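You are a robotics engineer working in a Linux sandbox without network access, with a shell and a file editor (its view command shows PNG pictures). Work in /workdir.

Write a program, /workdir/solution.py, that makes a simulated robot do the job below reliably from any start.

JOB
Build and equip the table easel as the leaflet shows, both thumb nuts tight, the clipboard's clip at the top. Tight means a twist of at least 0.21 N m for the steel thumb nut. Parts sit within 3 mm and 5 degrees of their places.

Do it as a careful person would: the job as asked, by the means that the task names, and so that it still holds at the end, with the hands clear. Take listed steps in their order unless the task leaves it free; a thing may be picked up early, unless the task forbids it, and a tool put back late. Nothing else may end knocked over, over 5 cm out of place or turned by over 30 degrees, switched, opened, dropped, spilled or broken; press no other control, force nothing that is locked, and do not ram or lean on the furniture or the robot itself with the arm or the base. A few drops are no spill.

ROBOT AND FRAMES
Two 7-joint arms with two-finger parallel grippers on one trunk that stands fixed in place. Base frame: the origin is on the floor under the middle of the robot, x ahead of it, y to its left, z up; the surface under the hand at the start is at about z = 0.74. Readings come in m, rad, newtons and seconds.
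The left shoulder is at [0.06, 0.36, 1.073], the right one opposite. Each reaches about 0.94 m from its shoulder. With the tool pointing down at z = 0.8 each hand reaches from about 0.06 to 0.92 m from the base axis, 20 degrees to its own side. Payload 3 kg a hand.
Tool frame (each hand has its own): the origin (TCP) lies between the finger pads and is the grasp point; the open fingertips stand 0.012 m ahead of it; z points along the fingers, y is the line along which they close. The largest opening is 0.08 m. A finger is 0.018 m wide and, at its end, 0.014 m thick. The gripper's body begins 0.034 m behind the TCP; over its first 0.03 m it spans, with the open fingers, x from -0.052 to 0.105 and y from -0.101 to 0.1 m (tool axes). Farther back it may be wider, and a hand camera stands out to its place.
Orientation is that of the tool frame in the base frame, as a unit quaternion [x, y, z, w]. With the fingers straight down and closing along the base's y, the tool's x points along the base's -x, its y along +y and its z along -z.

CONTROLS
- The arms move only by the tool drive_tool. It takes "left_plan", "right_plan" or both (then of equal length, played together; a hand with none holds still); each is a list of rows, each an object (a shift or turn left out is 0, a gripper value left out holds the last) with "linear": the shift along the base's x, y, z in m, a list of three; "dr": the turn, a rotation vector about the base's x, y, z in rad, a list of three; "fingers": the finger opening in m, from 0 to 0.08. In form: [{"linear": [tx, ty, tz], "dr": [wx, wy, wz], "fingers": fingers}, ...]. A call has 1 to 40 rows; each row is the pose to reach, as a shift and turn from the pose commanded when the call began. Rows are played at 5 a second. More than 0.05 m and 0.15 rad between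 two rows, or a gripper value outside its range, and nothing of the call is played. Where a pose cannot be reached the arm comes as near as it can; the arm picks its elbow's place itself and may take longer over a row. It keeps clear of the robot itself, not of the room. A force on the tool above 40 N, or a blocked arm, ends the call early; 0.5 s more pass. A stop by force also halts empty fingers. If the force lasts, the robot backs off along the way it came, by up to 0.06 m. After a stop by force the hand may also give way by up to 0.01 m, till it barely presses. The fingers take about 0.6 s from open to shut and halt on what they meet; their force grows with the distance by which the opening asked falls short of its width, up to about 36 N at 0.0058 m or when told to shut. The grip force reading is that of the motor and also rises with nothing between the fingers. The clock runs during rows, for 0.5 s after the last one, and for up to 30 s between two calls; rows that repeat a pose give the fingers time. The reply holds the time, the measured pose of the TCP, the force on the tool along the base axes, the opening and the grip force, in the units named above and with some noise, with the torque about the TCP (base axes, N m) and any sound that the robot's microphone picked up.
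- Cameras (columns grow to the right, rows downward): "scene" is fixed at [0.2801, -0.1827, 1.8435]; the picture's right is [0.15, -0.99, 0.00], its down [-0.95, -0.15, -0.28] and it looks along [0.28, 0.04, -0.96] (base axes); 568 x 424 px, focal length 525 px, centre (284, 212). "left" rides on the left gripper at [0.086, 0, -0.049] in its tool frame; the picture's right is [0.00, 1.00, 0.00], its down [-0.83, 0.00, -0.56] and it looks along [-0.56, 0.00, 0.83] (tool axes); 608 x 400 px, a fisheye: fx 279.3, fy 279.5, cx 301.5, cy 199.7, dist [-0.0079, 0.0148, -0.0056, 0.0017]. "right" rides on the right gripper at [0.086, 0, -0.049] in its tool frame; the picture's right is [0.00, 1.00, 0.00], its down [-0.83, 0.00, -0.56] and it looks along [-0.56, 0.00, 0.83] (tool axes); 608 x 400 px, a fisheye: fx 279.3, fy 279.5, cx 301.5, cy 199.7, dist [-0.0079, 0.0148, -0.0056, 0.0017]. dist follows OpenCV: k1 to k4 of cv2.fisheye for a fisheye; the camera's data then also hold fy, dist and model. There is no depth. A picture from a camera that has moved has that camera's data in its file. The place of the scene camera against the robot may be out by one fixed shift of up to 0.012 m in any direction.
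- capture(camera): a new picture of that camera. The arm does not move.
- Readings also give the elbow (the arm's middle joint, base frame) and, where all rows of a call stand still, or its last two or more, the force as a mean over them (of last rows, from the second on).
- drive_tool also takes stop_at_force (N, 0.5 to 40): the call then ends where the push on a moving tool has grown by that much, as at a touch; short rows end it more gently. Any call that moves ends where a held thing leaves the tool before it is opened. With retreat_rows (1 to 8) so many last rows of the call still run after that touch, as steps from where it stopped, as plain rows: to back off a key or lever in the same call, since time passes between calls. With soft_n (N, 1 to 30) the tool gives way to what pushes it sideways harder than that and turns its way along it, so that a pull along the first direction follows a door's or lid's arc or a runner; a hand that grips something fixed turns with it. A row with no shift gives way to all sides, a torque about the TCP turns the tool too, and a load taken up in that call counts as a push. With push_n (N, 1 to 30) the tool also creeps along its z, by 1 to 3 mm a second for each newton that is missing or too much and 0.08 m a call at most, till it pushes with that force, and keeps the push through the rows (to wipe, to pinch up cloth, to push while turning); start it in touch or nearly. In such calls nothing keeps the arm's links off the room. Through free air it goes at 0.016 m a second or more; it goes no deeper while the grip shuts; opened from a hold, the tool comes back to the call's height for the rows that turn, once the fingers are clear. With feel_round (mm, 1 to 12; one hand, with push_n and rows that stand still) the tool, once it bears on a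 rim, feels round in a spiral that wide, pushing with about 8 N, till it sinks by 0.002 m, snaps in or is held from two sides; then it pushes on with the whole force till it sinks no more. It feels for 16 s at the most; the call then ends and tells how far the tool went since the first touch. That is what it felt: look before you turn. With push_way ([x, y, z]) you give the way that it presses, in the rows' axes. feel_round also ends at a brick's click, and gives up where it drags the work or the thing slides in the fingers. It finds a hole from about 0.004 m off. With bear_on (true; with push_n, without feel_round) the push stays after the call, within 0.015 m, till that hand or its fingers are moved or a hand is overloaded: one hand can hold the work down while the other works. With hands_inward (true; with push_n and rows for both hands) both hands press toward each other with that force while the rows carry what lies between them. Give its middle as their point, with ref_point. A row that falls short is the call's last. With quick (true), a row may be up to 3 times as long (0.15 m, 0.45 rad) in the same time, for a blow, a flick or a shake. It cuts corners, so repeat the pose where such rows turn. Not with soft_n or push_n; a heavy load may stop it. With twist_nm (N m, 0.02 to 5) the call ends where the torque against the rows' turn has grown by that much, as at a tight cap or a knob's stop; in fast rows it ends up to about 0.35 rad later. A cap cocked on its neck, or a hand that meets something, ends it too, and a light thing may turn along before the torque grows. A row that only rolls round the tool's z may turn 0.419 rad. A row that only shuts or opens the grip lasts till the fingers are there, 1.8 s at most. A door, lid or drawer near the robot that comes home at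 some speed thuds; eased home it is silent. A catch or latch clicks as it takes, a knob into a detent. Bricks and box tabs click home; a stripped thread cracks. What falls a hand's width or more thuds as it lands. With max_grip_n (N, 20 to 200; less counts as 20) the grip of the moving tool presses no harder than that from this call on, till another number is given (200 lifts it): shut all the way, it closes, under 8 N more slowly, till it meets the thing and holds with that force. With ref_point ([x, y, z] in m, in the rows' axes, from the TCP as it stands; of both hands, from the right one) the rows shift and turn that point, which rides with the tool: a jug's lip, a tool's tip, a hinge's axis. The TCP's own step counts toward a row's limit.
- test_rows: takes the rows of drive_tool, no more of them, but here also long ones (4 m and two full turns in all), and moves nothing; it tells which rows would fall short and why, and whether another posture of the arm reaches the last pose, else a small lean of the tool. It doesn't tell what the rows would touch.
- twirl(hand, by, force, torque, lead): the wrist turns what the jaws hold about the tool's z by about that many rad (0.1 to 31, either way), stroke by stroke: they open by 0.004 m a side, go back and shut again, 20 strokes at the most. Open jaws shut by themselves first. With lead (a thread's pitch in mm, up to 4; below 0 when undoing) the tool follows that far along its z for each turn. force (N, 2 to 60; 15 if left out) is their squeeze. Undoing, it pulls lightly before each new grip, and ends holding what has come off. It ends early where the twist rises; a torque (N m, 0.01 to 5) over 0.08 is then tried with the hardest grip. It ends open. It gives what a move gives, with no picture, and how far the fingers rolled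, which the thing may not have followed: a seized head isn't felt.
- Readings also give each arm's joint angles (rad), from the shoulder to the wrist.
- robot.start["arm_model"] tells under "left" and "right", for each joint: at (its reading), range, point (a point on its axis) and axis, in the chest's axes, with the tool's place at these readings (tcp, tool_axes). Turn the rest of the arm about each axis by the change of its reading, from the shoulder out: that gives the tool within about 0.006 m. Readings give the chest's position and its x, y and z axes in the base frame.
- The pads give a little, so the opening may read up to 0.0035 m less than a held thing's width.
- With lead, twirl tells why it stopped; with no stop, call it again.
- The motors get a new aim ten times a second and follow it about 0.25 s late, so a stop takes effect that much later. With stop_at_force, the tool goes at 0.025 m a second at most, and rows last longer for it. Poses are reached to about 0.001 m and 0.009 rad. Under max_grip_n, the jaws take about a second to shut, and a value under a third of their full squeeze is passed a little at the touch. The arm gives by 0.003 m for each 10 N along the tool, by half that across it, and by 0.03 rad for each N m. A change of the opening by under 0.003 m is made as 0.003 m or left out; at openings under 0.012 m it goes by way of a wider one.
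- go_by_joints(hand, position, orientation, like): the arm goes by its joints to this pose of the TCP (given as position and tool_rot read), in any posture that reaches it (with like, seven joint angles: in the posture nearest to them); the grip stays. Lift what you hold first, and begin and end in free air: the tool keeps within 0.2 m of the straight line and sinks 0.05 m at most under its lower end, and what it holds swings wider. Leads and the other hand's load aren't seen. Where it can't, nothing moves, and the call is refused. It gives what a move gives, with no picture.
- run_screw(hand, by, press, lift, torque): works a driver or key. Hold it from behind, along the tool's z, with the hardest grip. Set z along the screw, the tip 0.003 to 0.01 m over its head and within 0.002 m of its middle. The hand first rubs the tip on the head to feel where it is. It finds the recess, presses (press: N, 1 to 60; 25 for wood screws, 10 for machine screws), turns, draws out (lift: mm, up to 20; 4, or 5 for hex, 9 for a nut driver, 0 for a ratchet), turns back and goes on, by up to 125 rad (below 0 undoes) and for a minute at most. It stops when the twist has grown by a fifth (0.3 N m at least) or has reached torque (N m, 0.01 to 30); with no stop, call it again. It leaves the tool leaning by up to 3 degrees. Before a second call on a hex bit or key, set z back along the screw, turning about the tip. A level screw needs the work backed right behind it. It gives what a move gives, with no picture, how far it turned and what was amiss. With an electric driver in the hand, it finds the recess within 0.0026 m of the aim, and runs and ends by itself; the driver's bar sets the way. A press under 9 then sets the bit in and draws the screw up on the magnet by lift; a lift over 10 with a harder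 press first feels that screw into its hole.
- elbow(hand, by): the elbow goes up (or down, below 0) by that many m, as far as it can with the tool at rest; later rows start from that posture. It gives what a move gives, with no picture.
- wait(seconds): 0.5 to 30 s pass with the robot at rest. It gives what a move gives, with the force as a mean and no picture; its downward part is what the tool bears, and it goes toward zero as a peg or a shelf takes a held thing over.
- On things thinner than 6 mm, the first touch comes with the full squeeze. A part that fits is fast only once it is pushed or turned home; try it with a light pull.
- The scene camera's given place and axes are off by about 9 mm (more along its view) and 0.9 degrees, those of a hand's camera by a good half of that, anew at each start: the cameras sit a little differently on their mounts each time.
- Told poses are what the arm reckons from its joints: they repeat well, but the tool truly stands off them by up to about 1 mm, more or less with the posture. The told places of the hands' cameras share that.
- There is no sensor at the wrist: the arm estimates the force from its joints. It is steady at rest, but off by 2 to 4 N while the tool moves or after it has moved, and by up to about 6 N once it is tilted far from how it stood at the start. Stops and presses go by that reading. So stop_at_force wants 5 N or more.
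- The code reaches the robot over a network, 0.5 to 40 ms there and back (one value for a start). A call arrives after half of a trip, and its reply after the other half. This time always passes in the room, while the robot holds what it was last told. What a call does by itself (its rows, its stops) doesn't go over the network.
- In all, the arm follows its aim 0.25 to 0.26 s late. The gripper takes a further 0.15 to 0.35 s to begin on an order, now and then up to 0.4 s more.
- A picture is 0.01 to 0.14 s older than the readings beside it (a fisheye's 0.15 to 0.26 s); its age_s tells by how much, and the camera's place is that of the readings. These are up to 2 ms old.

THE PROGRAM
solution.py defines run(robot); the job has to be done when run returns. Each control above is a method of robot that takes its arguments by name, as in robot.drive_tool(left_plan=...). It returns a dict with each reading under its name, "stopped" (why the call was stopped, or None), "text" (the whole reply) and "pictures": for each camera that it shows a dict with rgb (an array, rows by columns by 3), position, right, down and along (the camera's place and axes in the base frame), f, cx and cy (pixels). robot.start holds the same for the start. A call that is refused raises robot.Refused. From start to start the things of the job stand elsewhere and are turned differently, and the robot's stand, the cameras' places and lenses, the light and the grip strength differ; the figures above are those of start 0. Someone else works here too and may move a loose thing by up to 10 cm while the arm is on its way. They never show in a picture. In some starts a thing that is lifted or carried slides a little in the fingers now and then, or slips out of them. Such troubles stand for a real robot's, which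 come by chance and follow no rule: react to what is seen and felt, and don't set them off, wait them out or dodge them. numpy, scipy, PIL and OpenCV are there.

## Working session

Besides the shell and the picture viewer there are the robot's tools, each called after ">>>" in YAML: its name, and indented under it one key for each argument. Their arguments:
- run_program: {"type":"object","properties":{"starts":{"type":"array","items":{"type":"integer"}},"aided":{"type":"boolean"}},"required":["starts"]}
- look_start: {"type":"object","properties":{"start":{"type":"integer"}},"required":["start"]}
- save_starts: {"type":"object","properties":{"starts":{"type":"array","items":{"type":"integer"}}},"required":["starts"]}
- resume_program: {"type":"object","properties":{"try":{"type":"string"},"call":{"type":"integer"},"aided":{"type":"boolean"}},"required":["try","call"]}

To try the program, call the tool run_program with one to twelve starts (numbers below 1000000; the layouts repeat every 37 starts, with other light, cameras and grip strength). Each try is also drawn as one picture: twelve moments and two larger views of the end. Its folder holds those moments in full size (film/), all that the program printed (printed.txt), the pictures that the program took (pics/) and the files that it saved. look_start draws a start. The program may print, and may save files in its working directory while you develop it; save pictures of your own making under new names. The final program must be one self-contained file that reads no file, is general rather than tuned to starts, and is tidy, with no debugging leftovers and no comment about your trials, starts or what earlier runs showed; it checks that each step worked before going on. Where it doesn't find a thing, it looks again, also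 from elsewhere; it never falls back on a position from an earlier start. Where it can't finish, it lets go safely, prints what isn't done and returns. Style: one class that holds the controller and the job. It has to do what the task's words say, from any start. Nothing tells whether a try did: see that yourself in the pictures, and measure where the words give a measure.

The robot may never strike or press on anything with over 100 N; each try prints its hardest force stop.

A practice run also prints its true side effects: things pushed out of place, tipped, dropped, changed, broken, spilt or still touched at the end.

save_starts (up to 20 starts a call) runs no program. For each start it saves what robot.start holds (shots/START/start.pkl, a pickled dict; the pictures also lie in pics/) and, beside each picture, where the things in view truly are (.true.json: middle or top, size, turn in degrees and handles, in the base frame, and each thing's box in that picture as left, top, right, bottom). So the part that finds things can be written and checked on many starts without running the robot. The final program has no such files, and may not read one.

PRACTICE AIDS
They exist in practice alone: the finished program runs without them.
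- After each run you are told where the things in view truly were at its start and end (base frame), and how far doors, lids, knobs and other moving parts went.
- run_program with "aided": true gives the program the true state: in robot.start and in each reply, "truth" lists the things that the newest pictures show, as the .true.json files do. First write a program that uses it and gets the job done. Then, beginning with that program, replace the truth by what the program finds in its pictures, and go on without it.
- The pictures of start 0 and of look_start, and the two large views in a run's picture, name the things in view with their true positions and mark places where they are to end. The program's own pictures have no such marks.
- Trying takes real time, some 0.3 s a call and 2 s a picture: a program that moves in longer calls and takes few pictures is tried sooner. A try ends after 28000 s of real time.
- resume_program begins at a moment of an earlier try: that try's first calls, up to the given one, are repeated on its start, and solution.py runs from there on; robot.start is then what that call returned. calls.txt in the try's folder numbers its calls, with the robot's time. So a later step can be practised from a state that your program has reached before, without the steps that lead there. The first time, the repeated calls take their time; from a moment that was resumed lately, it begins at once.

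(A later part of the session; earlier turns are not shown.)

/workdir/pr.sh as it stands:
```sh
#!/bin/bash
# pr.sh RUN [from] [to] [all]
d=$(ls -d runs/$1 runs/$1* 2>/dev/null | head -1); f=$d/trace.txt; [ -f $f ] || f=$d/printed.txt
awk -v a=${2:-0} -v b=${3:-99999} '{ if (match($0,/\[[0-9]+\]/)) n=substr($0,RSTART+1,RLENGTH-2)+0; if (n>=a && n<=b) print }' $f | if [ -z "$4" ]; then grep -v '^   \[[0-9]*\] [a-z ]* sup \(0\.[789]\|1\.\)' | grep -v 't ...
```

>>> run_program:
  starts: [111,112,113,114,115,117,118,119,120,121,122,133]

```text
start 111: the program ran to its end; ended at 1502 s after 708 calls; force stops 0; side effects: none; picture: runs/037_start111/film.png
truly, at the start (base frame, m): black clamp bar middle [0.545, 0.15, 0.765], turned -90.0 degrees; lipped easel ledge middle [0.73, 0.15, 0.773], turned -90.0 degrees; easel cheek middle [0.54, -0.485, 0.802], turned 180.0 degrees; easel slat middle [0.605, 0.15, 0.764], turned -90.0 degrees; red stop peg middle [0.577, -0.359, 0.763], turned -8.0 degrees; nylon washer middle [0.638, 0.082, 0.751], turned -162.0 degrees; blue water cup middle [0.541, 0.3, 0.769], turned 157.0 degrees; easel cheek middle [0.47, -0.485, 0.802], turned 180.0 degrees; easel slat middle [0.666, 0.15, 0.764], turned -90.0 degrees; red stop peg middle [0.513, -0.346, 0.763], turned 17.0 degrees; nylon washer middle [0.442, -0.133, 0.751], turned -75.0 degrees; yellow water cup middle [0.438, 0.15, 0.772], turned 104.0 degrees; green low-tack tape middle [0.484, 0.055, 0.758], turned -114.0 degrees; sketch clipboard middle [0.67, -0.485, 0.771], turned -90.0 degrees; steel thumb nut middle [0.486, -0.029, 0.757], turned 179.0 degrees; steel thumb nut middle [0.455, -0.197, 0.757], turned -90.0 degrees
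truly, at the end (base frame, m): black clamp bar middle [0.729, -0.126, 0.787], turned -90.0 degrees; lipped easel ledge middle [0.535, -0.126, 0.809], turned -90.0 degrees; easel cheek middle [0.636, -0.057, 0.802], turned -90.0 degrees; easel slat middle [0.66, -0.127, 0.845], turned -90.0 degrees; red stop peg middle [0.657, -0.02, 0.855], turned 23.0 degrees; nylon washer middle [0.728, -0.161, 0.795], turned -160.0 degrees; blue water cup middle [0.547, -0.291, 0.776], turned -174.0 degrees; easel cheek middle [0.635, -0.197, 0.801], turned -90.0 degrees; easel slat middle [0.598, -0.127, 0.823], turned -90.0 degrees; red stop peg middle [0.656, -0.233, 0.855], turned 18.0 degrees; nylon washer middle [0.729, -0.092, 0.795], turned -136.0 degrees; yellow water cup middle [0.624, -0.29, 0.776], turned 74.0 degrees; green low-tack tape middle [0.706, -0.29, 0.774], turned -115.0 degrees; sketch clipboard middle [0.592, -0.127, 0.838], turned -90.0 degrees; steel thumb nut middle [0.729, -0.092, 0.806], turned 154.0 degrees; steel thumb nut middle [0.729, -0.162, 0.806], turned -134.0 degrees
The easel is built and equipped.

start 112: the program ran to its end; ended at 1601 s after 740 calls; force stops 0; side effects: none; picture: runs/037_start112/film.png
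truly, at the start (base frame, m): black clamp bar middle [0.695, 0.2, 0.765], turned -90.0 degrees; lipped easel ledge middle [0.88, 0.2, 0.773], turned -90.0 degrees; easel cheek middle [0.69, -0.435, 0.802], turned -180.0 degrees; easel slat middle [0.755, 0.2, 0.764], turned -90.0 degrees; red stop peg middle [0.637, -0.247, 0.763], turned -17.0 degrees; nylon washer middle [0.619, -0.023, 0.751], turned -160.0 degrees; blue water cup middle [0.552, 0.284, 0.769], turned 15.0 degrees; easel cheek middle [0.62, -0.435, 0.802], turned -180.0 degrees; easel slat middle [0.816, 0.2, 0.764], turned -90.0 degrees; red stop peg middle [0.729, -0.34, 0.763], turned -101.0 degrees; nylon washer middle [0.728, 0.181, 0.751], turned 137.0 degrees; yellow water cup middle [0.629, 0.211, 0.772], turned -5.0 degrees; green low-tack tape middle [0.615, 0.11, 0.758], turned -90.0 degrees; sketch clipboard middle [0.82, -0.435, 0.771], turned -90.0 degrees; steel thumb nut middle [0.605, -0.085, 0.757], turned -90.0 degrees; steel thumb nut middle [0.556, -0.221, 0.75], turned -60.0 degrees
truly, at the end (base frame, m): black clamp bar middle [0.879, -0.077, 0.787], turned -90.0 degrees; lipped easel ledge middle [0.686, -0.076, 0.809], turned -90.0 degrees; easel cheek middle [0.786, -0.006, 0.802], turned -90.0 degrees; easel slat middle [0.749, -0.077, 0.823], turned -90.0 degrees; red stop peg middle [0.807, -0.183, 0.854], turned -18.0 degrees; nylon washer middle [0.879, -0.042, 0.795], turned -96.0 degrees; blue water cup middle [0.699, -0.241, 0.776], turned 13.0 degrees; easel cheek middle [0.786, -0.147, 0.801], turned -90.0 degrees; easel slat middle [0.811, -0.076, 0.845], turned -90.0 degrees; red stop peg middle [0.807, 0.031, 0.855], turned -145.0 degrees; nylon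 washer middle [0.879, -0.111, 0.795], turned -133.0 degrees; yellow water cup middle [0.774, -0.241, 0.776], turned 10.0 degrees; green low-tack tape middle [0.857, -0.24, 0.774], turned -105.0 degrees; sketch clipboard middle [0.742, -0.079, 0.838], turned -90.0 degrees; steel thumb nut middle [0.879, -0.042, 0.806], turned -100.0 degrees; steel thumb nut middle [0.879, -0.112, 0.806], turned -56.0 degrees
trouble: the washer isn't where it was
trouble: the ledge isn't where it was
trouble: the peg wasn't caught
trouble: the peg wasn't caught
trouble: the peg wasn't caught
trouble: the peg wasn't caught
The easel is built and equipped.

start 113: the program ran to its end; ended at 1536 s after 702 calls; force stops 0; side effects: none; picture: runs/037_start113/film.png
truly, at the start (base frame, m): black clamp bar middle [0.695, 0.2, 0.765], turned -90.0 degrees; lipped easel ledge middle [0.88, 0.2, 0.773], turned -90.0 degrees; easel cheek middle [0.69, -0.435, 0.802], turned -180.0 degrees; easel slat middle [0.755, 0.2, 0.764], turned -90.0 degrees; red stop peg middle [0.661, -0.314, 0.763], turned -28.0 degrees; nylon washer middle [0.605, 0.03, 0.751], turned -90.0 degrees; blue water cup middle [0.556, 0.306, 0.77], turned -38.0 degrees; easel cheek middle [0.62, -0.435, 0.802], turned -180.0 degrees; easel slat middle [0.816, 0.2, 0.764], turned -90.0 degrees; red stop peg middle [0.591, -0.378, 0.763], turned 105.0 degrees; nylon washer middle [0.622, -0.047, 0.751], turned 178.0 degrees; yellow water cup middle [0.615, 0.202, 0.772], turned -90.0 degrees; green low-tack tape middle [0.6, 0.098, 0.758], turned -123.0 degrees; sketch clipboard middle [0.82, -0.435, 0.771], turned -90.0 degrees; steel thumb nut middle [0.605, -0.085, 0.757], turned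 -90.0 degrees; steel thumb nut middle [0.597, -0.167, 0.757], turned 29.0 degrees
truly, at the end (base frame, m): black clamp bar middle [0.878, -0.078, 0.787], turned -90.0 degrees; lipped easel ledge middle [0.685, -0.076, 0.809], turned -90.0 degrees; easel cheek middle [0.786, -0.007, 0.802], turned -91.0 degrees; easel slat middle [0.748, -0.077, 0.823], turned -90.0 degrees; red stop peg middle [0.807, 0.03, 0.855], turned -61.0 degrees; nylon washer middle [0.879, -0.042, 0.795], turned -136.0 degrees; blue water cup middle [0.696, -0.241, 0.776], turned -35.0 degrees; easel cheek middle [0.785, -0.147, 0.801], turned -90.0 degrees; easel slat middle [0.81, -0.077, 0.845], turned -90.0 degrees; red stop peg middle [0.806, -0.184, 0.854], turned 102.0 degrees; nylon washer middle [0.878, -0.112, 0.795], turned -43.0 degrees; yellow water cup middle [0.773, -0.242, 0.776], turned -45.0 degrees; green low-tack tape middle [0.855, -0.242, 0.774], turned -139.0 degrees; sketch clipboard middle [0.742, -0.077, 0.838], turned -90.0 degrees; steel thumb nut middle [0.879, -0.043, 0.806], turned -159.0 degrees; steel thumb nut middle [0.879, -0.113, 0.806], turned 145.0 degrees
trouble: the washer wasn't caught
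trouble: the nut isn't where it was
trouble: the washer isn't where it was
trouble: the ledge isn't where it was
The easel is built and equipped.

start 114: the program ran to its end; ended at 1600 s after 777 calls; force stops 0; side effects: none; picture: runs/037_start114/film.png
truly, at the start (base frame, m): black clamp bar middle [0.695, 0.3, 0.765], turned -90.0 degrees; lipped easel ledge middle [0.88, 0.3, 0.773], turned -90.0 degrees; easel cheek middle [0.69, -0.335, 0.802], turned -180.0 degrees; easel slat middle [0.755, 0.3, 0.764], turned -90.0 degrees; red stop peg middle [0.72, -0.26, 0.763], turned 26.0 degrees; nylon washer middle [0.783, 0.277, 0.751], turned 139.0 degrees; blue water cup middle [0.581, 0.399, 0.772], turned 157.0 degrees; easel cheek middle [0.62, -0.335, 0.802], turned -180.0 degrees; easel slat middle [0.816, 0.3, 0.764], turned -90.0 degrees; red stop peg middle [0.579, -0.279, 0.763], turned 70.0 degrees; nylon washer middle [0.583, 0.162, 0.751], turned 99.0 degrees; yellow water cup middle [0.615, 0.302, 0.772], turned -90.0 degrees; green low-tack tape middle [0.641, 0.217, 0.758], turned -84.0 degrees; sketch clipboard middle [0.82, -0.335, 0.771], turned -90.0 degrees; steel thumb nut middle [0.605, 0.015, 0.757], turned -90.0 degrees; steel thumb nut middle [0.572, -0.035, 0.757], turned -80.0 degrees
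truly, at the end (base frame, m): black clamp bar middle [0.879, 0.022, 0.787], turned -90.0 degrees; lipped easel ledge middle [0.685, 0.023, 0.809], turned -90.0 degrees; easel cheek middle [0.786, 0.093, 0.802], turned -90.0 degrees; easel slat middle [0.749, 0.022, 0.823], turned -90.0 degrees; red stop peg middle [0.807, -0.085, 0.855], turned 28.0 degrees; blue water cup middle [0.699, -0.142, 0.776], turned 7.0 degrees; easel cheek middle [0.786, -0.047, 0.801], turned -90.0 degrees; easel slat middle [0.811, 0.022, 0.845], turned -90.0 degrees; red stop peg middle [0.807, 0.129, 0.855], turned 26.0 degrees; nylon washer middle [0.879, -0.013, 0.795], turned -35.0 degrees; yellow water cup middle [0.775, -0.142, 0.776], turned 35.0 degrees; green low-tack tape middle [0.857, -0.142, 0.774], turned -87.0 degrees; sketch clipboard middle [0.742, 0.022, 0.838], turned -90.0 degrees; steel thumb nut middle [0.879, 0.057, 0.806], turned -101.0 degrees; steel thumb nut middle [0.879, -0.013, 0.806], turned 159.0 degrees; yellow painting smock middle [0.989, 0.582, 0.772], its own corners (two of the hem, then the upper outer ends) [[0.984, 0.661, 0.741], [0.994, 0.589, 0.741], [0.891, 0.533, 0.741], [1.066, 0.637, 0.741]], the middle of its top edge [0.967, 0.499, 0.745], 20% lying open
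trouble: the washer isn't where it was
trouble: the ledge slipped out of the fingers
trouble: the tape doesn't lie well in the fingers
trouble: the tape doesn't lie well in the fingers
The easel is built and equipped.

start 115: the program ran to its end; ended at 1281 s after 538 calls; force stops 0; side effects: none; picture: runs/037_start115/film.png
truly, at the start (base frame, m): black clamp bar middle [0.495, 0.2, 0.765], turned -90.0 degrees; lipped easel ledge middle [0.68, 0.2, 0.773], turned -90.0 degrees; easel cheek middle [0.49, -0.435, 0.802], turned -180.0 degrees; easel slat middle [0.555, 0.2, 0.764], turned -90.0 degrees; red stop peg middle [0.373, -0.33, 0.763], turned 159.0 degrees; nylon washer middle [0.435, 0.018, 0.751], turned -177.0 degrees; blue water cup middle [0.488, 0.344, 0.77], turned -144.0 degrees; easel cheek middle [0.42, -0.435, 0.802], turned -180.0 degrees; easel slat middle [0.616, 0.2, 0.764], turned -90.0 degrees; red stop peg middle [0.452, -0.322, 0.763], turned -125.0 degrees; nylon washer middle [0.388, 0.046, 0.751], turned 139.0 degrees; yellow water cup middle [0.415, 0.202, 0.772], turned -90.0 degrees; green low-tack tape middle [0.417, 0.132, 0.758], turned -93.0 degrees; sketch clipboard middle [0.62, -0.435, 0.771], turned -90.0 degrees; steel thumb nut middle [0.405, -0.085, 0.757], turned -90.0 degrees; steel thumb nut middle [0.42, -0.137, 0.757], turned -114.0 degrees
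truly, at the end (base frame, m): black clamp bar middle [0.679, -0.077, 0.787], turned -90.0 degrees; lipped easel ledge middle [0.485, -0.077, 0.809], turned -90.0 degrees; easel cheek middle [0.586, -0.007, 0.802], turned -90.0 degrees; easel slat middle [0.611, -0.078, 0.845], turned -90.0 degrees; red stop peg middle [0.607, -0.185, 0.855], turned 158.0 degrees; nylon washer middle [0.678, -0.112, 0.795], turned -176.0 degrees; blue water cup middle [0.498, -0.24, 0.776], turned 158.0 degrees; easel cheek middle [0.586, -0.147, 0.801], turned -90.0 degrees; easel slat middle [0.549, -0.077, 0.823], turned -90.0 degrees; red stop peg middle [0.607, 0.029, 0.855], turned -124.0 degrees; nylon washer middle [0.679, -0.042, 0.795], turned 138.0 degrees; yellow water cup middle [0.574, -0.241, 0.776], turned 15.0 degrees; green low-tack tape middle [0.656, -0.241, 0.774], turned -93.0 degrees; sketch clipboard middle [0.542, -0.079, 0.838], turned -90.0 degrees; steel thumb nut middle [0.678, -0.112, 0.806], turned 8.0 degrees; steel thumb nut middle [0.678, -0.042, 0.806], turned -153.0 degrees
The easel is built and equipped.

start 117: the program ran to its end; ended at 1705 s after 802 calls; force stops 0; side effects: none; picture: runs/037_start117/film.png
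truly, at the start (base frame, m): black clamp bar middle [0.695, 0.3, 0.765], turned -90.0 degrees; lipped easel ledge middle [0.88, 0.3, 0.773], turned -90.0 degrees; easel cheek middle [0.69, -0.335, 0.802], turned -180.0 degrees; easel slat middle [0.755, 0.3, 0.764], turned -90.0 degrees; red stop peg middle [0.755, -0.201, 0.763], turned -38.0 degrees; nylon washer middle [0.664, 0.177, 0.751], turned 69.0 degrees; blue water cup middle [0.595, 0.402, 0.772], turned 132.0 degrees; easel cheek middle [0.62, -0.335, 0.802], turned -180.0 degrees; easel slat middle [0.816, 0.3, 0.764], turned -90.0 degrees; red stop peg middle [0.634, -0.198, 0.763], turned 25.0 degrees; nylon washer middle [0.729, 0.207, 0.751], turned -113.0 degrees; yellow water cup middle [0.634, 0.287, 0.772], turned 116.0 degrees; green low-tack tape middle [0.583, 0.203, 0.758], turned 46.0 degrees; sketch clipboard middle [0.82, -0.335, 0.771], turned -90.0 degrees; steel thumb nut middle [0.583, 0.019, 0.757], turned -137.0 degrees; steel thumb nut middle [0.605, -0.047, 0.757], turned -90.0 degrees
truly, at the end (base frame, m): black clamp bar middle [0.877, 0.023, 0.787], turned -90.0 degrees; lipped easel ledge middle [0.684, 0.023, 0.809], turned -90.0 degrees; easel cheek middle [0.784, 0.093, 0.802], turned -90.0 degrees; easel slat middle [0.747, 0.023, 0.823], turned -90.0 degrees; red stop peg middle [0.805, 0.129, 0.855], turned -74.0 degrees; blue water cup middle [0.697, -0.142, 0.776], turned 175.0 degrees; easel cheek middle [0.784, -0.047, 0.801], turned -90.0 degrees; easel slat middle [0.809, 0.022, 0.845], turned -90.0 degrees; red stop peg middle [0.806, -0.084, 0.855], turned 26.0 degrees; nylon washer middle [0.878, -0.011, 0.795], turned 142.0 degrees; yellow water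 cup middle [0.773, -0.142, 0.776], turned -140.0 degrees; green low-tack tape middle [0.855, -0.141, 0.774], turned 17.0 degrees; sketch clipboard middle [0.74, 0.023, 0.838], turned -90.0 degrees; steel thumb nut middle [0.878, -0.012, 0.806], turned 37.0 degrees; yellow painting smock middle [0.989, 0.582, 0.772], its own corners (two of the hem, then the upper outer ends) [[0.984, 0.661, 0.741], [0.994, 0.589, 0.741], [0.891, 0.533, 0.741], [1.066, 0.637, 0.741]], the middle of its top edge [0.967, 0.499, 0.745], 20% lying open
trouble: the ledge isn't where it was
trouble: the peg slipped out of the fingers
trouble: the clipboard doesn't sit in its place
trouble: the blue cup slipped out of the fingers
trouble: the blue cup slid in the fingers
The easel is built and equipped.

start 118: the program ran to its end; ended at 1680 s after 806 calls; force stops 0; side effects: none; picture: runs/037_start118/film.png
truly, at the start (base frame, m): black clamp bar middle [0.695, 0.2, 0.765], turned -90.0 degrees; lipped easel ledge middle [0.88, 0.2, 0.773], turned -90.0 degrees; easel cheek middle [0.69, -0.435, 0.802], turned -180.0 degrees; easel slat middle [0.755, 0.2, 0.764], turned -90.0 degrees; red stop peg middle [0.761, -0.303, 0.763], turned -143.0 degrees; nylon washer middle [0.681, 0.103, 0.751], turned -122.0 degrees; blue water cup middle [0.663, 0.349, 0.769], turned 14.0 degrees; easel cheek middle [0.62, -0.435, 0.802], turned -180.0 degrees; easel slat middle [0.816, 0.2, 0.764], turned -90.0 degrees; red stop peg middle [0.574, -0.391, 0.763], turned 84.0 degrees; nylon washer middle [0.58, -0.029, 0.751], turned -64.0 degrees; yellow water cup middle [0.627, 0.209, 0.772], turned -22.0 degrees; green low-tack tape middle [0.615, 0.11, 0.758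], turned -90.0 degrees; sketch clipboard middle [0.82, -0.435, 0.771], turned -90.0 degrees; steel thumb nut middle [0.605, -0.085, 0.757], turned -90.0 degrees; steel thumb nut middle [0.588, -0.163, 0.757], turned 58.0 degrees
truly, at the end (base frame, m): black clamp bar middle [0.878, -0.076, 0.787], turned -90.0 degrees; lipped easel ledge middle [0.685, -0.076, 0.809], turned -90.0 degrees; easel cheek middle [0.786, -0.006, 0.802], turned -90.0 degrees; easel slat middle [0.749, -0.076, 0.823], turned -90.0 degrees; red stop peg middle [0.807, -0.184, 0.855], turned -142.0 degrees; blue water cup middle [0.699, -0.242, 0.776], turned -45.0 degrees; easel cheek middle [0.786, -0.146, 0.801], turned -90.0 degrees; easel slat middle [0.811, -0.077, 0.845], turned -90.0 degrees; red stop peg middle [0.807, 0.03, 0.855], turned 41.0 degrees; nylon washer middle [0.878, -0.041, 0.795], turned -112.0 degrees; yellow water cup middle [0.775, -0.241, 0.776], turned -7.0 degrees; green low-tack tape middle [0.856, -0.24, 0.774], turned -165.0 degrees; sketch clipboard middle [0.742, -0.077, 0.838], turned -90.0 degrees; steel thumb nut middle [0.879, -0.111, 0.806], turned 50.0 degrees; steel thumb nut middle [0.879, -0.041, 0.806], turned 51.0 degrees; yellow painting smock middle [0.989, 0.482, 0.772], its own corners (two of the hem, then the upper outer ends) [[0.984, 0.561, 0.741], [0.994, 0.489, 0.741], [0.891, 0.433, 0.741], [1.066, 0.537, 0.741]], the middle of its top edge [0.967, 0.399, 0.745], 20% lying open
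trouble: the ledge isn't where it was
The easel is built and equipped.

start 119: the program ran to its end; ended at 1539 s after 739 calls; force stops 0; side effects: none; picture: runs/037_start119/film.png
truly, at the start (base frame, m): black clamp bar middle [0.645, 0.2, 0.765], turned -90.0 degrees; lipped easel ledge middle [0.83, 0.2, 0.773], turned -90.0 degrees; easel cheek middle [0.64, -0.435, 0.802], turned -180.0 degrees; easel slat middle [0.705, 0.2, 0.764], turned -90.0 degrees; red stop peg middle [0.539, -0.361, 0.763], turned -31.0 degrees; nylon washer middle [0.667, 0.125, 0.751], turned -5.0 degrees; blue water cup middle [0.611, 0.324, 0.772], turned 3.0 degrees; easel cheek middle [0.57, -0.435, 0.802], turned -180.0 degrees; easel slat middle [0.766, 0.2, 0.764], turned -90.0 degrees; red stop peg middle [0.527, -0.297, 0.763], turned 118.0 degrees; nylon washer middle [0.549, 0.042, 0.751], turned -124.0 degrees; yellow water cup middle [0.587, 0.206, 0.772], turned 83.0 degrees; green low-tack tape middle [0.565, 0.11, 0.758], turned -90.0 degrees; sketch clipboard middle [0.77, -0.435, 0.771], turned -90.0 degrees; steel thumb nut middle [0.555, -0.085, 0.757], turned -90.0 degrees; steel thumb nut middle [0.555, -0.147, 0.757], turned -90.0 degrees
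truly, at the end (base frame, m): black clamp bar middle [0.827, -0.076, 0.787], turned -90.0 degrees; lipped easel ledge middle [0.634, -0.076, 0.809], turned -90.0 degrees; easel cheek middle [0.735, -0.006, 0.802], turned -90.0 degrees; easel slat middle [0.698, -0.077, 0.823], turned -90.0 degrees; red stop peg middle [0.756, -0.184, 0.855], turned -33.0 degrees; nylon washer middle [0.827, -0.111, 0.795], turned -2.0 degrees; blue water cup middle [0.648, -0.241, 0.776], turned -26.0 degrees; easel cheek middle [0.734, -0.147, 0.801], turned -90.0 degrees; easel slat middle [0.76, -0.077, 0.845], turned -90.0 degrees; red stop peg middle [0.756, 0.03, 0.855], turned 62.0 degrees; yellow water cup middle [0.723, -0.241, 0.776], turned 99.0 degrees; green low-tack tape middle [0.806, -0.24, 0.774], turned -90.0 degrees; sketch clipboard middle [0.691, -0.078, 0.838], turned -90.0 degrees; steel thumb nut middle [0.828, -0.111, 0.806], turned 141.0 degrees; steel thumb nut middle [0.828, -0.041, 0.806], turned 6.0 degrees; yellow painting smock middle [0.939, 0.482, 0.772], its own corners (two of the hem, then the upper outer ends) [[0.934, 0.561, 0.741], [0.944, 0.489, 0.741], [0.841, 0.433, 0.741], [1.016, 0.537, 0.741]], the middle of its top edge [0.917, 0.399, 0.745], 20% lying open
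trouble: the peg wasn't caught
trouble: the left peg didn't go into its seat
The easel is built and equipped.

start 120: the program ran to its end; ended at 1711 s after 711 calls; force stops 0; side effects: none; picture: runs/037_start120/film.png
truly, at the start (base frame, m): black clamp bar middle [0.595, 0.2, 0.765], turned -90.0 degrees; lipped easel ledge middle [0.78, 0.2, 0.773], turned -90.0 degrees; easel cheek middle [0.59, -0.435, 0.802], turned -180.0 degrees; easel slat middle [0.655, 0.2, 0.764], turned -90.0 degrees; red stop peg middle [0.5, -0.22, 0.768], turned -90.0 degrees; nylon washer middle [0.515, 0.029, 0.751], turned 0.0 degrees; blue water cup middle [0.525, 0.319, 0.772], turned 5.0 degrees; easel cheek middle [0.52, -0.435, 0.802], turned -180.0 degrees; easel slat middle [0.716, 0.2, 0.764], turned -90.0 degrees; red stop peg middle [0.704, -0.315, 0.763], turned -163.0 degrees; nylon washer middle [0.494, -0.041, 0.751], turned -36.0 degrees; yellow water cup middle [0.515, 0.202, 0.772], turned -90.0 degrees; green low-tack tape middle [0.509, 0.096, 0.758], turned 43.0 degrees; sketch clipboard middle [0.72, -0.435, 0.771], turned -90.0 degrees; steel thumb nut middle [0.505, -0.085, 0.757], turned -90.0 degrees; steel thumb nut middle [0.449, -0.155, 0.753], turned -51.0 degrees
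truly, at the end (base frame, m): black clamp bar middle [0.776, -0.078, 0.787], turned -90.0 degrees; lipped easel ledge middle [0.584, -0.077, 0.809], turned -90.0 degrees; easel cheek middle [0.684, -0.008, 0.802], turned -90.0 degrees; easel slat middle [0.709, -0.077, 0.845], turned -90.0 degrees; red stop peg middle [0.705, -0.184, 0.854], turned -104.0 degrees; blue water cup middle [0.596, -0.242, 0.776], turned 50.0 degrees; easel cheek middle [0.684, -0.148, 0.801], turned -90.0 degrees; easel slat middle [0.647, -0.078, 0.823], turned -90.0 degrees; red stop peg middle [0.705, 0.03, 0.855], turned -163.0 degrees; nylon washer middle [0.778, -0.113, 0.795], turned 69.0 degrees; yellow water cup middle [0.673, -0.242, 0.776], turned -165.0 degrees; green low-tack tape middle [0.754, -0.242, 0.774], turned 44.0 degrees; sketch clipboard middle [0.64, -0.078, 0.838], turned -90.0 degrees; steel thumb nut middle [0.777, -0.043, 0.806], turned 99.0 degrees; steel thumb nut middle [0.777, -0.113, 0.806], turned -151.0 degrees; yellow painting smock middle [0.889, 0.482, 0.772], its own corners (two of the hem, then the upper outer ends) [[0.884, 0.561, 0.741], [0.894, 0.489, 0.741], [0.791, 0.433, 0.741], [0.966, 0.537, 0.741]], the middle of its top edge [0.867, 0.399, 0.745], 20% lying open
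trouble: not found: nut
trouble: the tape isn't where it was
trouble: the blue cup isn't where it was
The easel is built and equipped.

start 121: the program ran to its end; ended at 1449 s after 600 calls; force stops 0; side effects: none; picture: runs/037_start121/film.png
truly, at the start (base frame, m): black clamp bar middle [0.545, 0.15, 0.765], turned -90.0 degrees; lipped easel ledge middle [0.73, 0.15, 0.773], turned -90.0 degrees; easel cheek middle [0.54, -0.485, 0.802], turned -180.0 degrees; easel slat middle [0.605, 0.15, 0.764], turned -90.0 degrees; red stop peg middle [0.657, -0.362, 0.763], turned -170.0 degrees; nylon washer middle [0.637, 0.023, 0.751], turned -18.0 degrees; blue water cup middle [0.465, 0.24, 0.772], turned -90.0 degrees; easel cheek middle [0.47, -0.485, 0.802], turned -180.0 degrees; easel slat middle [0.666, 0.15, 0.764], turned -90.0 degrees; red stop peg middle [0.421, -0.286, 0.763], turned 149.0 degrees; nylon washer middle [0.545, 0.024, 0.751], turned -50.0 degrees; yellow water cup middle [0.475, 0.139, 0.772], turned 21.0 degrees; green low-tack tape middle [0.446, 0.021, 0.758], turned 45.0 degrees; sketch clipboard middle [0.67, -0.485, 0.771], turned -90.0 degrees; steel thumb nut middle [0.454, -0.076, 0.757], turned 178.0 degrees; steel thumb nut middle [0.423, -0.228, 0.757], turned 149.0 degrees
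truly, at the end (base frame, m): black clamp bar middle [0.727, -0.129, 0.787], turned -90.0 degrees; lipped easel ledge middle [0.534, -0.128, 0.809], turned -90.0 degrees; easel cheek middle [0.635, -0.058, 0.802], turned -90.0 degrees; easel slat middle [0.66, -0.129, 0.845], turned -90.0 degrees; red stop peg middle [0.656, -0.023, 0.855], turned -108.0 degrees; nylon washer middle [0.728, -0.164, 0.795], turned -3.0 degrees; blue water cup middle [0.546, -0.293, 0.776], turned -120.0 degrees; easel cheek middle [0.635, -0.198, 0.801], turned -90.0 degrees; easel slat middle [0.598, -0.129, 0.823], turned -90.0 degrees; red stop peg middle [0.656, -0.237, 0.855], turned 147.0 degrees; nylon washer middle [0.728, -0.094, 0.795], turned -19.0 degrees; yellow water cup middle [0.623, -0.292, 0.776], turned -69.0 degrees; green low-tack tape middle [0.704, -0.292, 0.774], turned 48.0 degrees; sketch clipboard middle [0.591, -0.13, 0.838], turned -90.0 degrees; steel thumb nut middle [0.728, -0.093, 0.806], turned 147.0 degrees; steel thumb nut middle [0.727, -0.163, 0.806], turned 99.0 degrees
trouble: the tape slipped out of the fingers
The easel is built and equipped.

start 122: the program ran to its end; ended at 1606 s after 750 calls; force stops 0; side effects: none; picture: runs/037_start122/film.png
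truly, at the start (base frame, m): black clamp bar middle [0.645, 0.3, 0.765], turned -90.0 degrees; lipped easel ledge middle [0.83, 0.3, 0.773], turned -90.0 degrees; easel cheek middle [0.64, -0.335, 0.802], turned 180.0 degrees; easel slat middle [0.705, 0.3, 0.764], turned -90.0 degrees; red stop peg middle [0.613, -0.276, 0.763], turned -104.0 degrees; nylon washer middle [0.731, 0.319, 0.751], turned -10.0 degrees; blue water cup middle [0.502, 0.404, 0.769], turned 47.0 degrees; easel cheek middle [0.57, -0.335, 0.802], turned 180.0 degrees; easel slat middle [0.766, 0.3, 0.764], turned -90.0 degrees; red stop peg middle [0.568, -0.159, 0.768], turned -36.0 degrees; nylon washer middle [0.617, 0.185, 0.751], turned -3.0 degrees; yellow water cup middle [0.565, 0.302, 0.772], turned -90.0 degrees; green low-tack tape middle [0.565, 0.21, 0.758], turned -90.0 degrees; sketch clipboard middle [0.77, -0.335, 0.771], turned -90.0 degrees; steel thumb nut middle [0.533, 0.0, 0.757], turned -146.0 degrees; steel thumb nut middle [0.555, -0.047, 0.757], turned -90.0 degrees
truly, at the end (base frame, m): black clamp bar middle [0.827, 0.023, 0.787], turned -90.0 degrees; lipped easel ledge middle [0.634, 0.022, 0.809], turned -90.0 degrees; easel cheek middle [0.734, 0.092, 0.802], turned -90.0 degrees; easel slat middle [0.697, 0.022, 0.823], turned -90.0 degrees; red stop peg middle [0.756, -0.084, 0.854], turned -103.0 degrees; nylon washer middle [0.828, 0.058, 0.795], turned -12.0 degrees; blue water cup middle [0.648, -0.142, 0.776], turned -133.0 degrees; easel cheek middle [0.735, -0.047, 0.801], turned -90.0 degrees; easel slat middle [0.759, 0.023, 0.845], turned -90.0 degrees; red stop peg middle [0.755, 0.13, 0.855], turned -66.0 degrees; nylon washer middle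 [0.828, -0.012, 0.795], turned -4.0 degrees; yellow water cup middle [0.724, -0.143, 0.776], turned -59.0 degrees; green low-tack tape middle [0.806, -0.142, 0.774], turned -15.0 degrees; sketch clipboard middle [0.691, 0.021, 0.838], turned -90.0 degrees; steel thumb nut middle [0.828, 0.058, 0.806], turned -147.0 degrees; steel thumb nut middle [0.828, -0.012, 0.806], turned -172.0 degrees
trouble: the nut wasn't caught
trouble: the peg slipped out of the fingers
The easel is built and equipped.

start 133: the program ran to its end; ended at 1777 s after 896 calls; force stops 2, the hardest at 40 N; side effects: none; picture: runs/037_start133/film.png
truly, at the start (base frame, m): black clamp bar middle [0.695, 0.15, 0.765], turned -90.0 degrees; lipped easel ledge middle [0.88, 0.15, 0.773], turned -90.0 degrees; easel cheek middle [0.69, -0.485, 0.802], turned -180.0 degrees; easel slat middle [0.755, 0.15, 0.764], turned -90.0 degrees; red stop peg middle [0.662, -0.426, 0.763], turned 116.0 degrees; nylon washer middle [0.709, 0.034, 0.751], turned -6.0 degrees; blue water cup middle [0.582, 0.242, 0.772], turned 55.0 degrees; easel cheek middle [0.62, -0.485, 0.802], turned -180.0 degrees; easel slat middle [0.816, 0.15, 0.764], turned -90.0 degrees; red stop peg middle [0.6, -0.32, 0.768], turned -90.0 degrees; nylon washer middle [0.601, -0.067, 0.751], turned -60.0 degrees; yellow water cup middle [0.615, 0.152, 0.772], turned -90.0 degrees; green low-tack tape middle [0.637, 0.045, 0.758], turned 7.0 degrees; sketch clipboard middle [0.82, -0.485, 0.771], turned -90.0 degrees; steel thumb nut middle [0.605, -0.135, 0.757], turned -90.0 degrees; steel thumb nut middle [0.586, -0.199, 0.757], turned -44.0 degrees
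truly, at the end (base frame, m): black clamp bar middle [0.878, -0.129, 0.787], turned -90.0 degrees; lipped easel ledge middle [0.685, -0.127, 0.809], turned -90.0 degrees; easel cheek middle [0.786, -0.058, 0.802], turned -90.0 degrees; easel slat middle [0.749, -0.128, 0.823], turned -90.0 degrees; red stop peg middle [0.807, -0.021, 0.855], turned -115.0 degrees; nylon washer middle [0.879, -0.164, 0.795], turned -51.0 degrees; blue water cup middle [0.698, -0.292, 0.776], turned 85.0 degrees; easel cheek middle [0.785, -0.198, 0.801], turned -90.0 degrees; easel slat middle [0.811, -0.128, 0.845], turned -90.0 degrees; red stop peg middle [0.807, -0.234, 0.855], turned -89.0 degrees; yellow water cup middle [0.774, -0.292, 0.776], turned -89.0 degrees; green low-tack tape middle [0.856, -0.292, 0.774], turned -8.0 degrees; sketch clipboard middle [0.742, -0.129, 0.838], turned -90.0 degrees; steel thumb nut middle [0.879, -0.093, 0.806], turned -126.0 degrees; steel thumb nut middle [0.879, -0.163, 0.806], turned -12.0 degrees; yellow painting smock middle [0.989, 0.432, 0.772], its own corners (two of the hem, then the upper outer ends) [[0.984, 0.511, 0.741], [0.994, 0.439, 0.741], [0.891, 0.383, 0.741], [1.066, 0.487, 0.741]], the middle of its top edge [0.967, 0.349, 0.745], 20% lying open
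trouble: the washer isn't where it was
trouble: the ledge isn't where it was
trouble: the peg isn't where it was
trouble: the peg isn't where it was
trouble: the peg isn't where it was
trouble: the peg isn't where it was
trouble: the clipboard isn't where it was
trouble: the clipboard isn't where it was
The easel is built and equipped.
```

View /workdir/runs/037_start117/film.png

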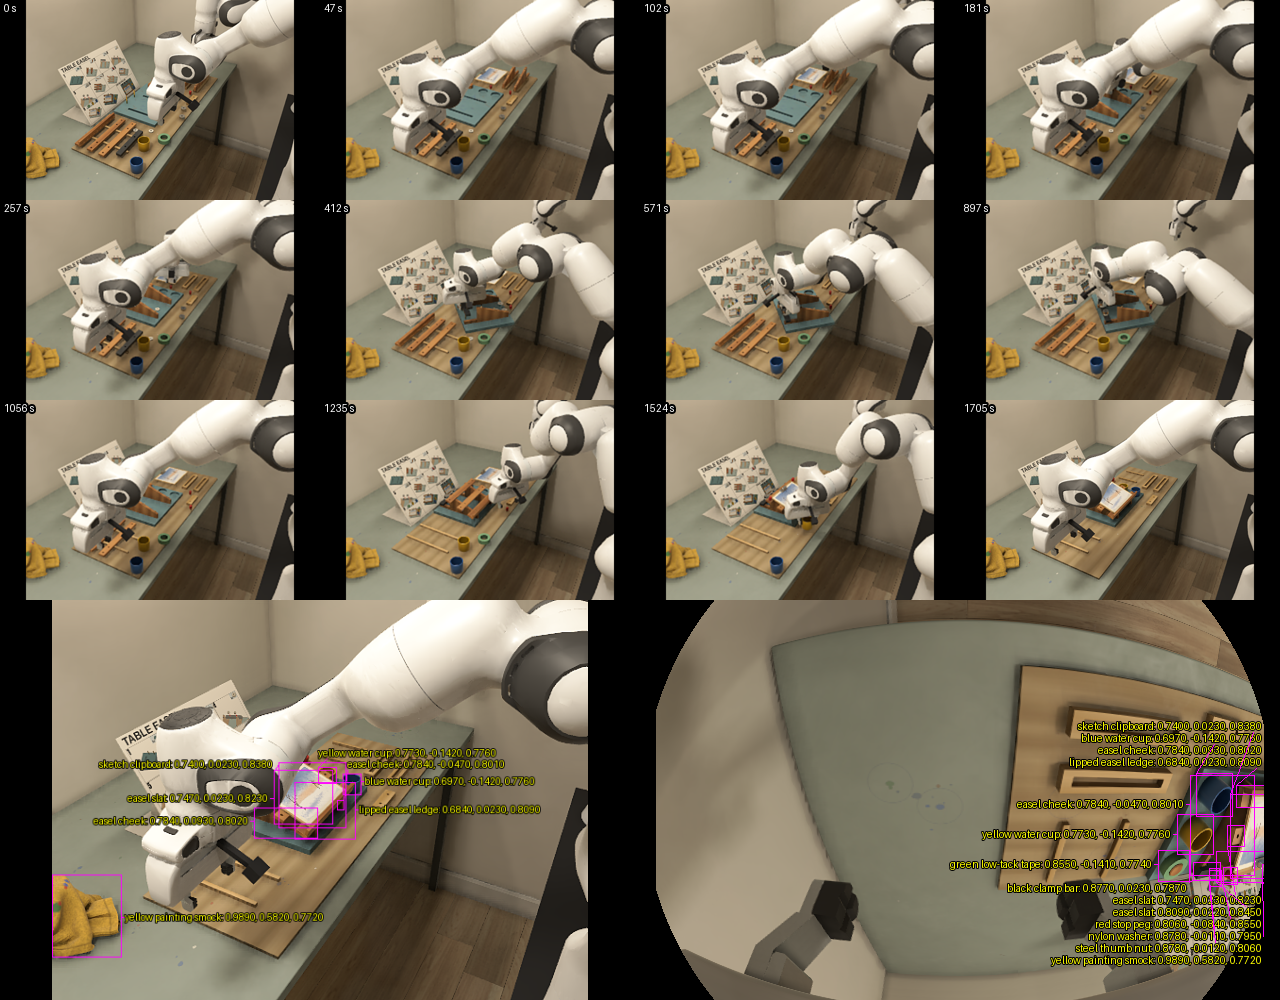

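```bash
cd /workdir; ls runs/037_start133; ls runs/037_start133/pics | tail -4; head -c 600 runs/037_start133/calls.txt; grep -n -i "stop" runs/037_start133/calls.txt | grep -v stop_at_force | head; for r in runs/035*; do echo $r $(./pr.sh $(basename $r) 0 99999 all | grep -B3 "^== .*clipboard" | grep "sits\|^==" | tail -2 | sed 's/.*sits//; s/.*TRUE//' | tr '\n' ' '); done
```

```text
calls.txt
film
film.png
pics
printed.txt
solution.py
948_right.json
948_right.png
950_right.json
950_right.png
1 1.9 s drive_tool
2 3.5 s drive_tool
3 3.5 s capture
4 4.0 s capture
5 9.9 s drive_tool
6 14.6 s drive_tool
7 14.6 s capture
8 20.9 s drive_tool
9 22.4 s drive_tool
10 22.4 s capture
11 28.9 s drive_tool
12 30.6 s drive_tool
13 34.2 s drive_tool
14 34.2 s capture
15 38.4 s drive_tool
16 38.5 s capture
17 42.4 s drive_tool
18 42.4 s capture
19 44.8 s drive_tool
20 44.9 s capture
21 47.3 s drive_tool
22 47.3 s capture
23 52.6 s drive_tool
24 56.0 s drive_tool
25 56.0 s capture
26 58.4 s drive_tool
27 58.5 s capture
28 62.4 s drive_tool
29 65.3 s drive_tool
30 65.3 s capture
31 68.2 s drive_toolruns/035_start14 [ 0.43 0.39 0.5 0.08 0.11 -0.12] d=[ 0.8 0.3 -0.7] tilt 20 vs 20
runs/035_start21 [ 0.6 0.35 0.36 0.01 0.06 -0.21] d=[ 0.1 -0.2 -0.7] tilt 20 vs 20
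runs/035_start28 [ 0.68 0.69 0.58 0.13 0.06 -0.1 ] d=[ 0.7 -0.3 -1.3] tilt 20 vs 20
runs/035_start29 [ 0.66 -0.18 0.23 0.36 0.21 -0.04] d=[ 0.8 -0.6 -1.3] tilt 20 vs 20
runs/035_start30 [ 0.05 -0.27 0.61 0.16 -0.15 0.08] d=[ 0.2 0.2 -0.7] tilt 20 vs 20
runs/035_start31 [-0.43 -0.22 0.74 0.06 -0.29 -0.07] d=[ 0.8 1. -0.7] tilt 20 vs 20
runs/035_start32 [ 0.15 0.52 0.77 0.1 -0.06 -0.15] d=[ 0.4 -0. -1.3] tilt 20 vs 20
runs/035_start33 [ 0.31 0. 0.53 -0.01 0.15 -0.17] d=[ 0.3 0.7 -1.8] tilt 20 vs 20
runs/035_start34 [ 0.77 -0.86 1.01 -0.41 0.16 0.21] d=[-0.3 0.7 -2.1] tilt 20 vs 20
runs/035_start35 [-0.09 0.19 0.43 0.06 -0.28 -0.02] d=[ 0. 1.1 -1.7] tilt 20 vs 20
runs/035_start36 [ 0.06 -0.2 0.76 0.17 -0.35 -0.07] d=[-0.3 0.5 -1.5] tilt 20 vs 20
runs/035_start5 [ 1.07 0.05 1.04 -0.13 0.54 -0.08] d=[-0.4 -0.4 -2.3] tilt 20 vs 20
```

```bash
cd /workdir; sed -n 1,244p src/c_vision.py | grep -n "^def " ; grep -n "def make_view" -A16 src/*.py; grep -n "^def fit" -A52 src/c_vision.py; cat runs/037_start133/pics/950_right.json
```

```text
9:def make_view(picture):
18:def project(view, points):
28:def rays(view, pixels):
40:def in_frame(view, pixels, margin=4):
48:def sample(image, pixels):
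57:def visible_edges(view, model, T, others=(), margin=4):
68:def edge_normals(view, edges):
77:def contrast(before, after, sign):
85:def measure_edges(view, edges, reach):
108:def jacobian(points, slopes, T):
113:def solve(J, offsets, weights, error, spread, scale):
123:def in_units(spread):
128:def fit(views, model, T, spread, others=(), reaches=(5, 3, 2, 1.5), prior=None):
161:def grid(*axes):
166:def steps(limit, pitch):
170:def search(views, model, poses, shifts, others=(), width=1.5, keep=3, plain=0.25):
188:def best_fit(views, model, poses, spread, others=(), reaches=(3, 2, 1.5)):
192:def plan_picture(view, xs, ys, z):
200:def plate_guess(views, z):
215:def calibrate(views, T, others):
src/c_vision.py:9:def make_view(picture):
src/c_vision.py-10-    """A picture with its camera; T is the camera's pose as told."""
src/c_vision.py-11-    u, _, v = np.linalg.svd(np.array([picture["right"], picture["down"], picture["along"]], float).T)
src/c_vision.py-12-    image = cv2.GaussianBlur(np.asarray(picture["rgb"], np.float32), (0, 0), 0.6)
src/c_vision.py-13-    return Record(image=image, T=pose(picture["position"], u @ v), dist=picture.get("dist"),
src/c_vision.py-14-                  f=np.array([picture["f"], picture.get("fy", picture["f"])]),
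src/c_vision.py-15-                  c=np.array([picture["cx"], picture["cy"]]), blinds=[])
src/c_vision.py-16-
src/c_vision.py-17-
src/c_vision.py-18-def project(view, points):
src/c_vision.py-19-    d = (np.asarray(points) - view.T[:3, 3]) @ view.T[:3, :3]
src/c_vision.py-20-    if view.dist is None:
src/c_vision.py-21-        return d[..., :2] / np.maximum(d[..., 2:], 1e-6) * view.f + view.c
src/c_vision.py-22-    r = np.hypot(d[..., 0], d[..., 1]) + 1e-12
src/c_vision.py-23-    theta = np.arctan2(r, d[..., 2])
src/c_vision.py-24-    bent = theta * np.polyval([*view.dist[::-1], 1], np.minimum(theta, 1.5) ** 2)
src/c_vision.py-25-    return d[..., :2] * (bent / r)[..., None] * view.f + view.c
128:def fit(views, model, T, spread, others=(), reaches=(5, 3, 2, 1.5), prior=None):
129-    """Refines a pose on the model's edges, each of which may be a little off.
130-
131-    The spread is the prior's, in mm and degrees about the model's axes.  The pose is that which the
132-    first view sees; the other views may be a little out of place.
133-    """
134-    prior = T if prior is None else prior
135-    spread = np.r_[in_units(spread), np.full(3 * len(views) - 3, VIEW_ERROR)]
136-    slips = np.zeros((len(views), 3))
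137-    result = Record(T=T, support=0.0, count=0, misses=0, doubt=spread[:6])
138-    for reach in reaches:
139-        rows = []
140-        for i, view in enumerate(views):
141-            seen_at = pose(slips[i]) @ T
142-            edges = visible_edges(view, model, seen_at, others)
143-            if len(edges):
144-                points, slopes, offsets, weights = measure_edges(view, edges, reach)
145-                J = np.c_[jacobian(points, slopes, seen_at), np.kron(np.eye(len(views))[i, 1:], slopes)]
146-                rows.append((J, offsets, weights, norm(slopes, axis=1), edges[:, 9] + 1j * i))
147-        if not rows:
148-            return result
149-        J, offsets, weights, scales, labels = (np.concatenate(column) for column in zip(*rows))
150-        own = (labels[:, None] == np.unique(labels)) * scales[:, None]
151-        error = np.r_[untwist(inv(prior) @ T), slips[1:].ravel(), np.zeros(own.shape[1])]
152-        step, doubt = solve(np.c_[J, own], offsets, weights, error, np.r_[spread, np.full(own.shape[1], EDGE_ERROR)], max(0.4, reach / 4))
153-        step = step[:len(spread)]
154-        T = T @ twist(step[:6])
155-        slips[1:] += step[6:].reshape(-1, 3)
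156-        agree = (np.abs(offsets - J @ step) < np.hypot(0.7, 1.5 * EDGE_ERROR * scales)) * np.minimum(1, 3 * weights)
157-        result = Record(T=T, support=agree.mean(), count=agree.sum(), misses=np.sum(1 - agree), doubt=doubt[:6])
158-    return result
159-
160-
161-def grid(*axes):
162-    """All combinations of the values given for each coordinate."""
163-    return np.stack(np.meshgrid(*axes, indexing="ij"), -1).reshape(-1, len(axes))
164-
165-
166-def steps(limit, pitch):
167-    return np.arange(-round(limit / pitch), round(limit / pitch) + 1) * pitch
168-
169-
170-def search(views, model, poses, shifts, others=(), width=1.5, keep=3, plain=0.25):
171-    """Tries each pose with each shift and gives those whose edges stand out most; a contrast beyond the plain one adds little."""
172-    found = []
173-    for T in poses:
174-        total, count = np.zeros(len(shifts)), 0
175-        for view in views:
176-            edges = visible_edges(view, model, T, others)
177-            edges = edges[::1 + len(edges) // 150]
178-            if len(edges):
179-                _, normals, sign = edge_normals(view, edges)
180-                pixels = project(view, edges[:, :3] + shifts[:, None])
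{"position": [0.624, -0.03, 1.0063], "right": [0.4997, 0.8662, 0.0005], "down": [0.7159, -0.4132, 0.5629], "along": [0.4877, -0.2809, -0.8265], "f": 279.3, "cx": 301.5, "cy": 199.7, "fy": 279.5, "dist": [-0.0079, 0.0148, -0.0056, 0.0017], "model": "fisheye", "age_s": 0.191}
```

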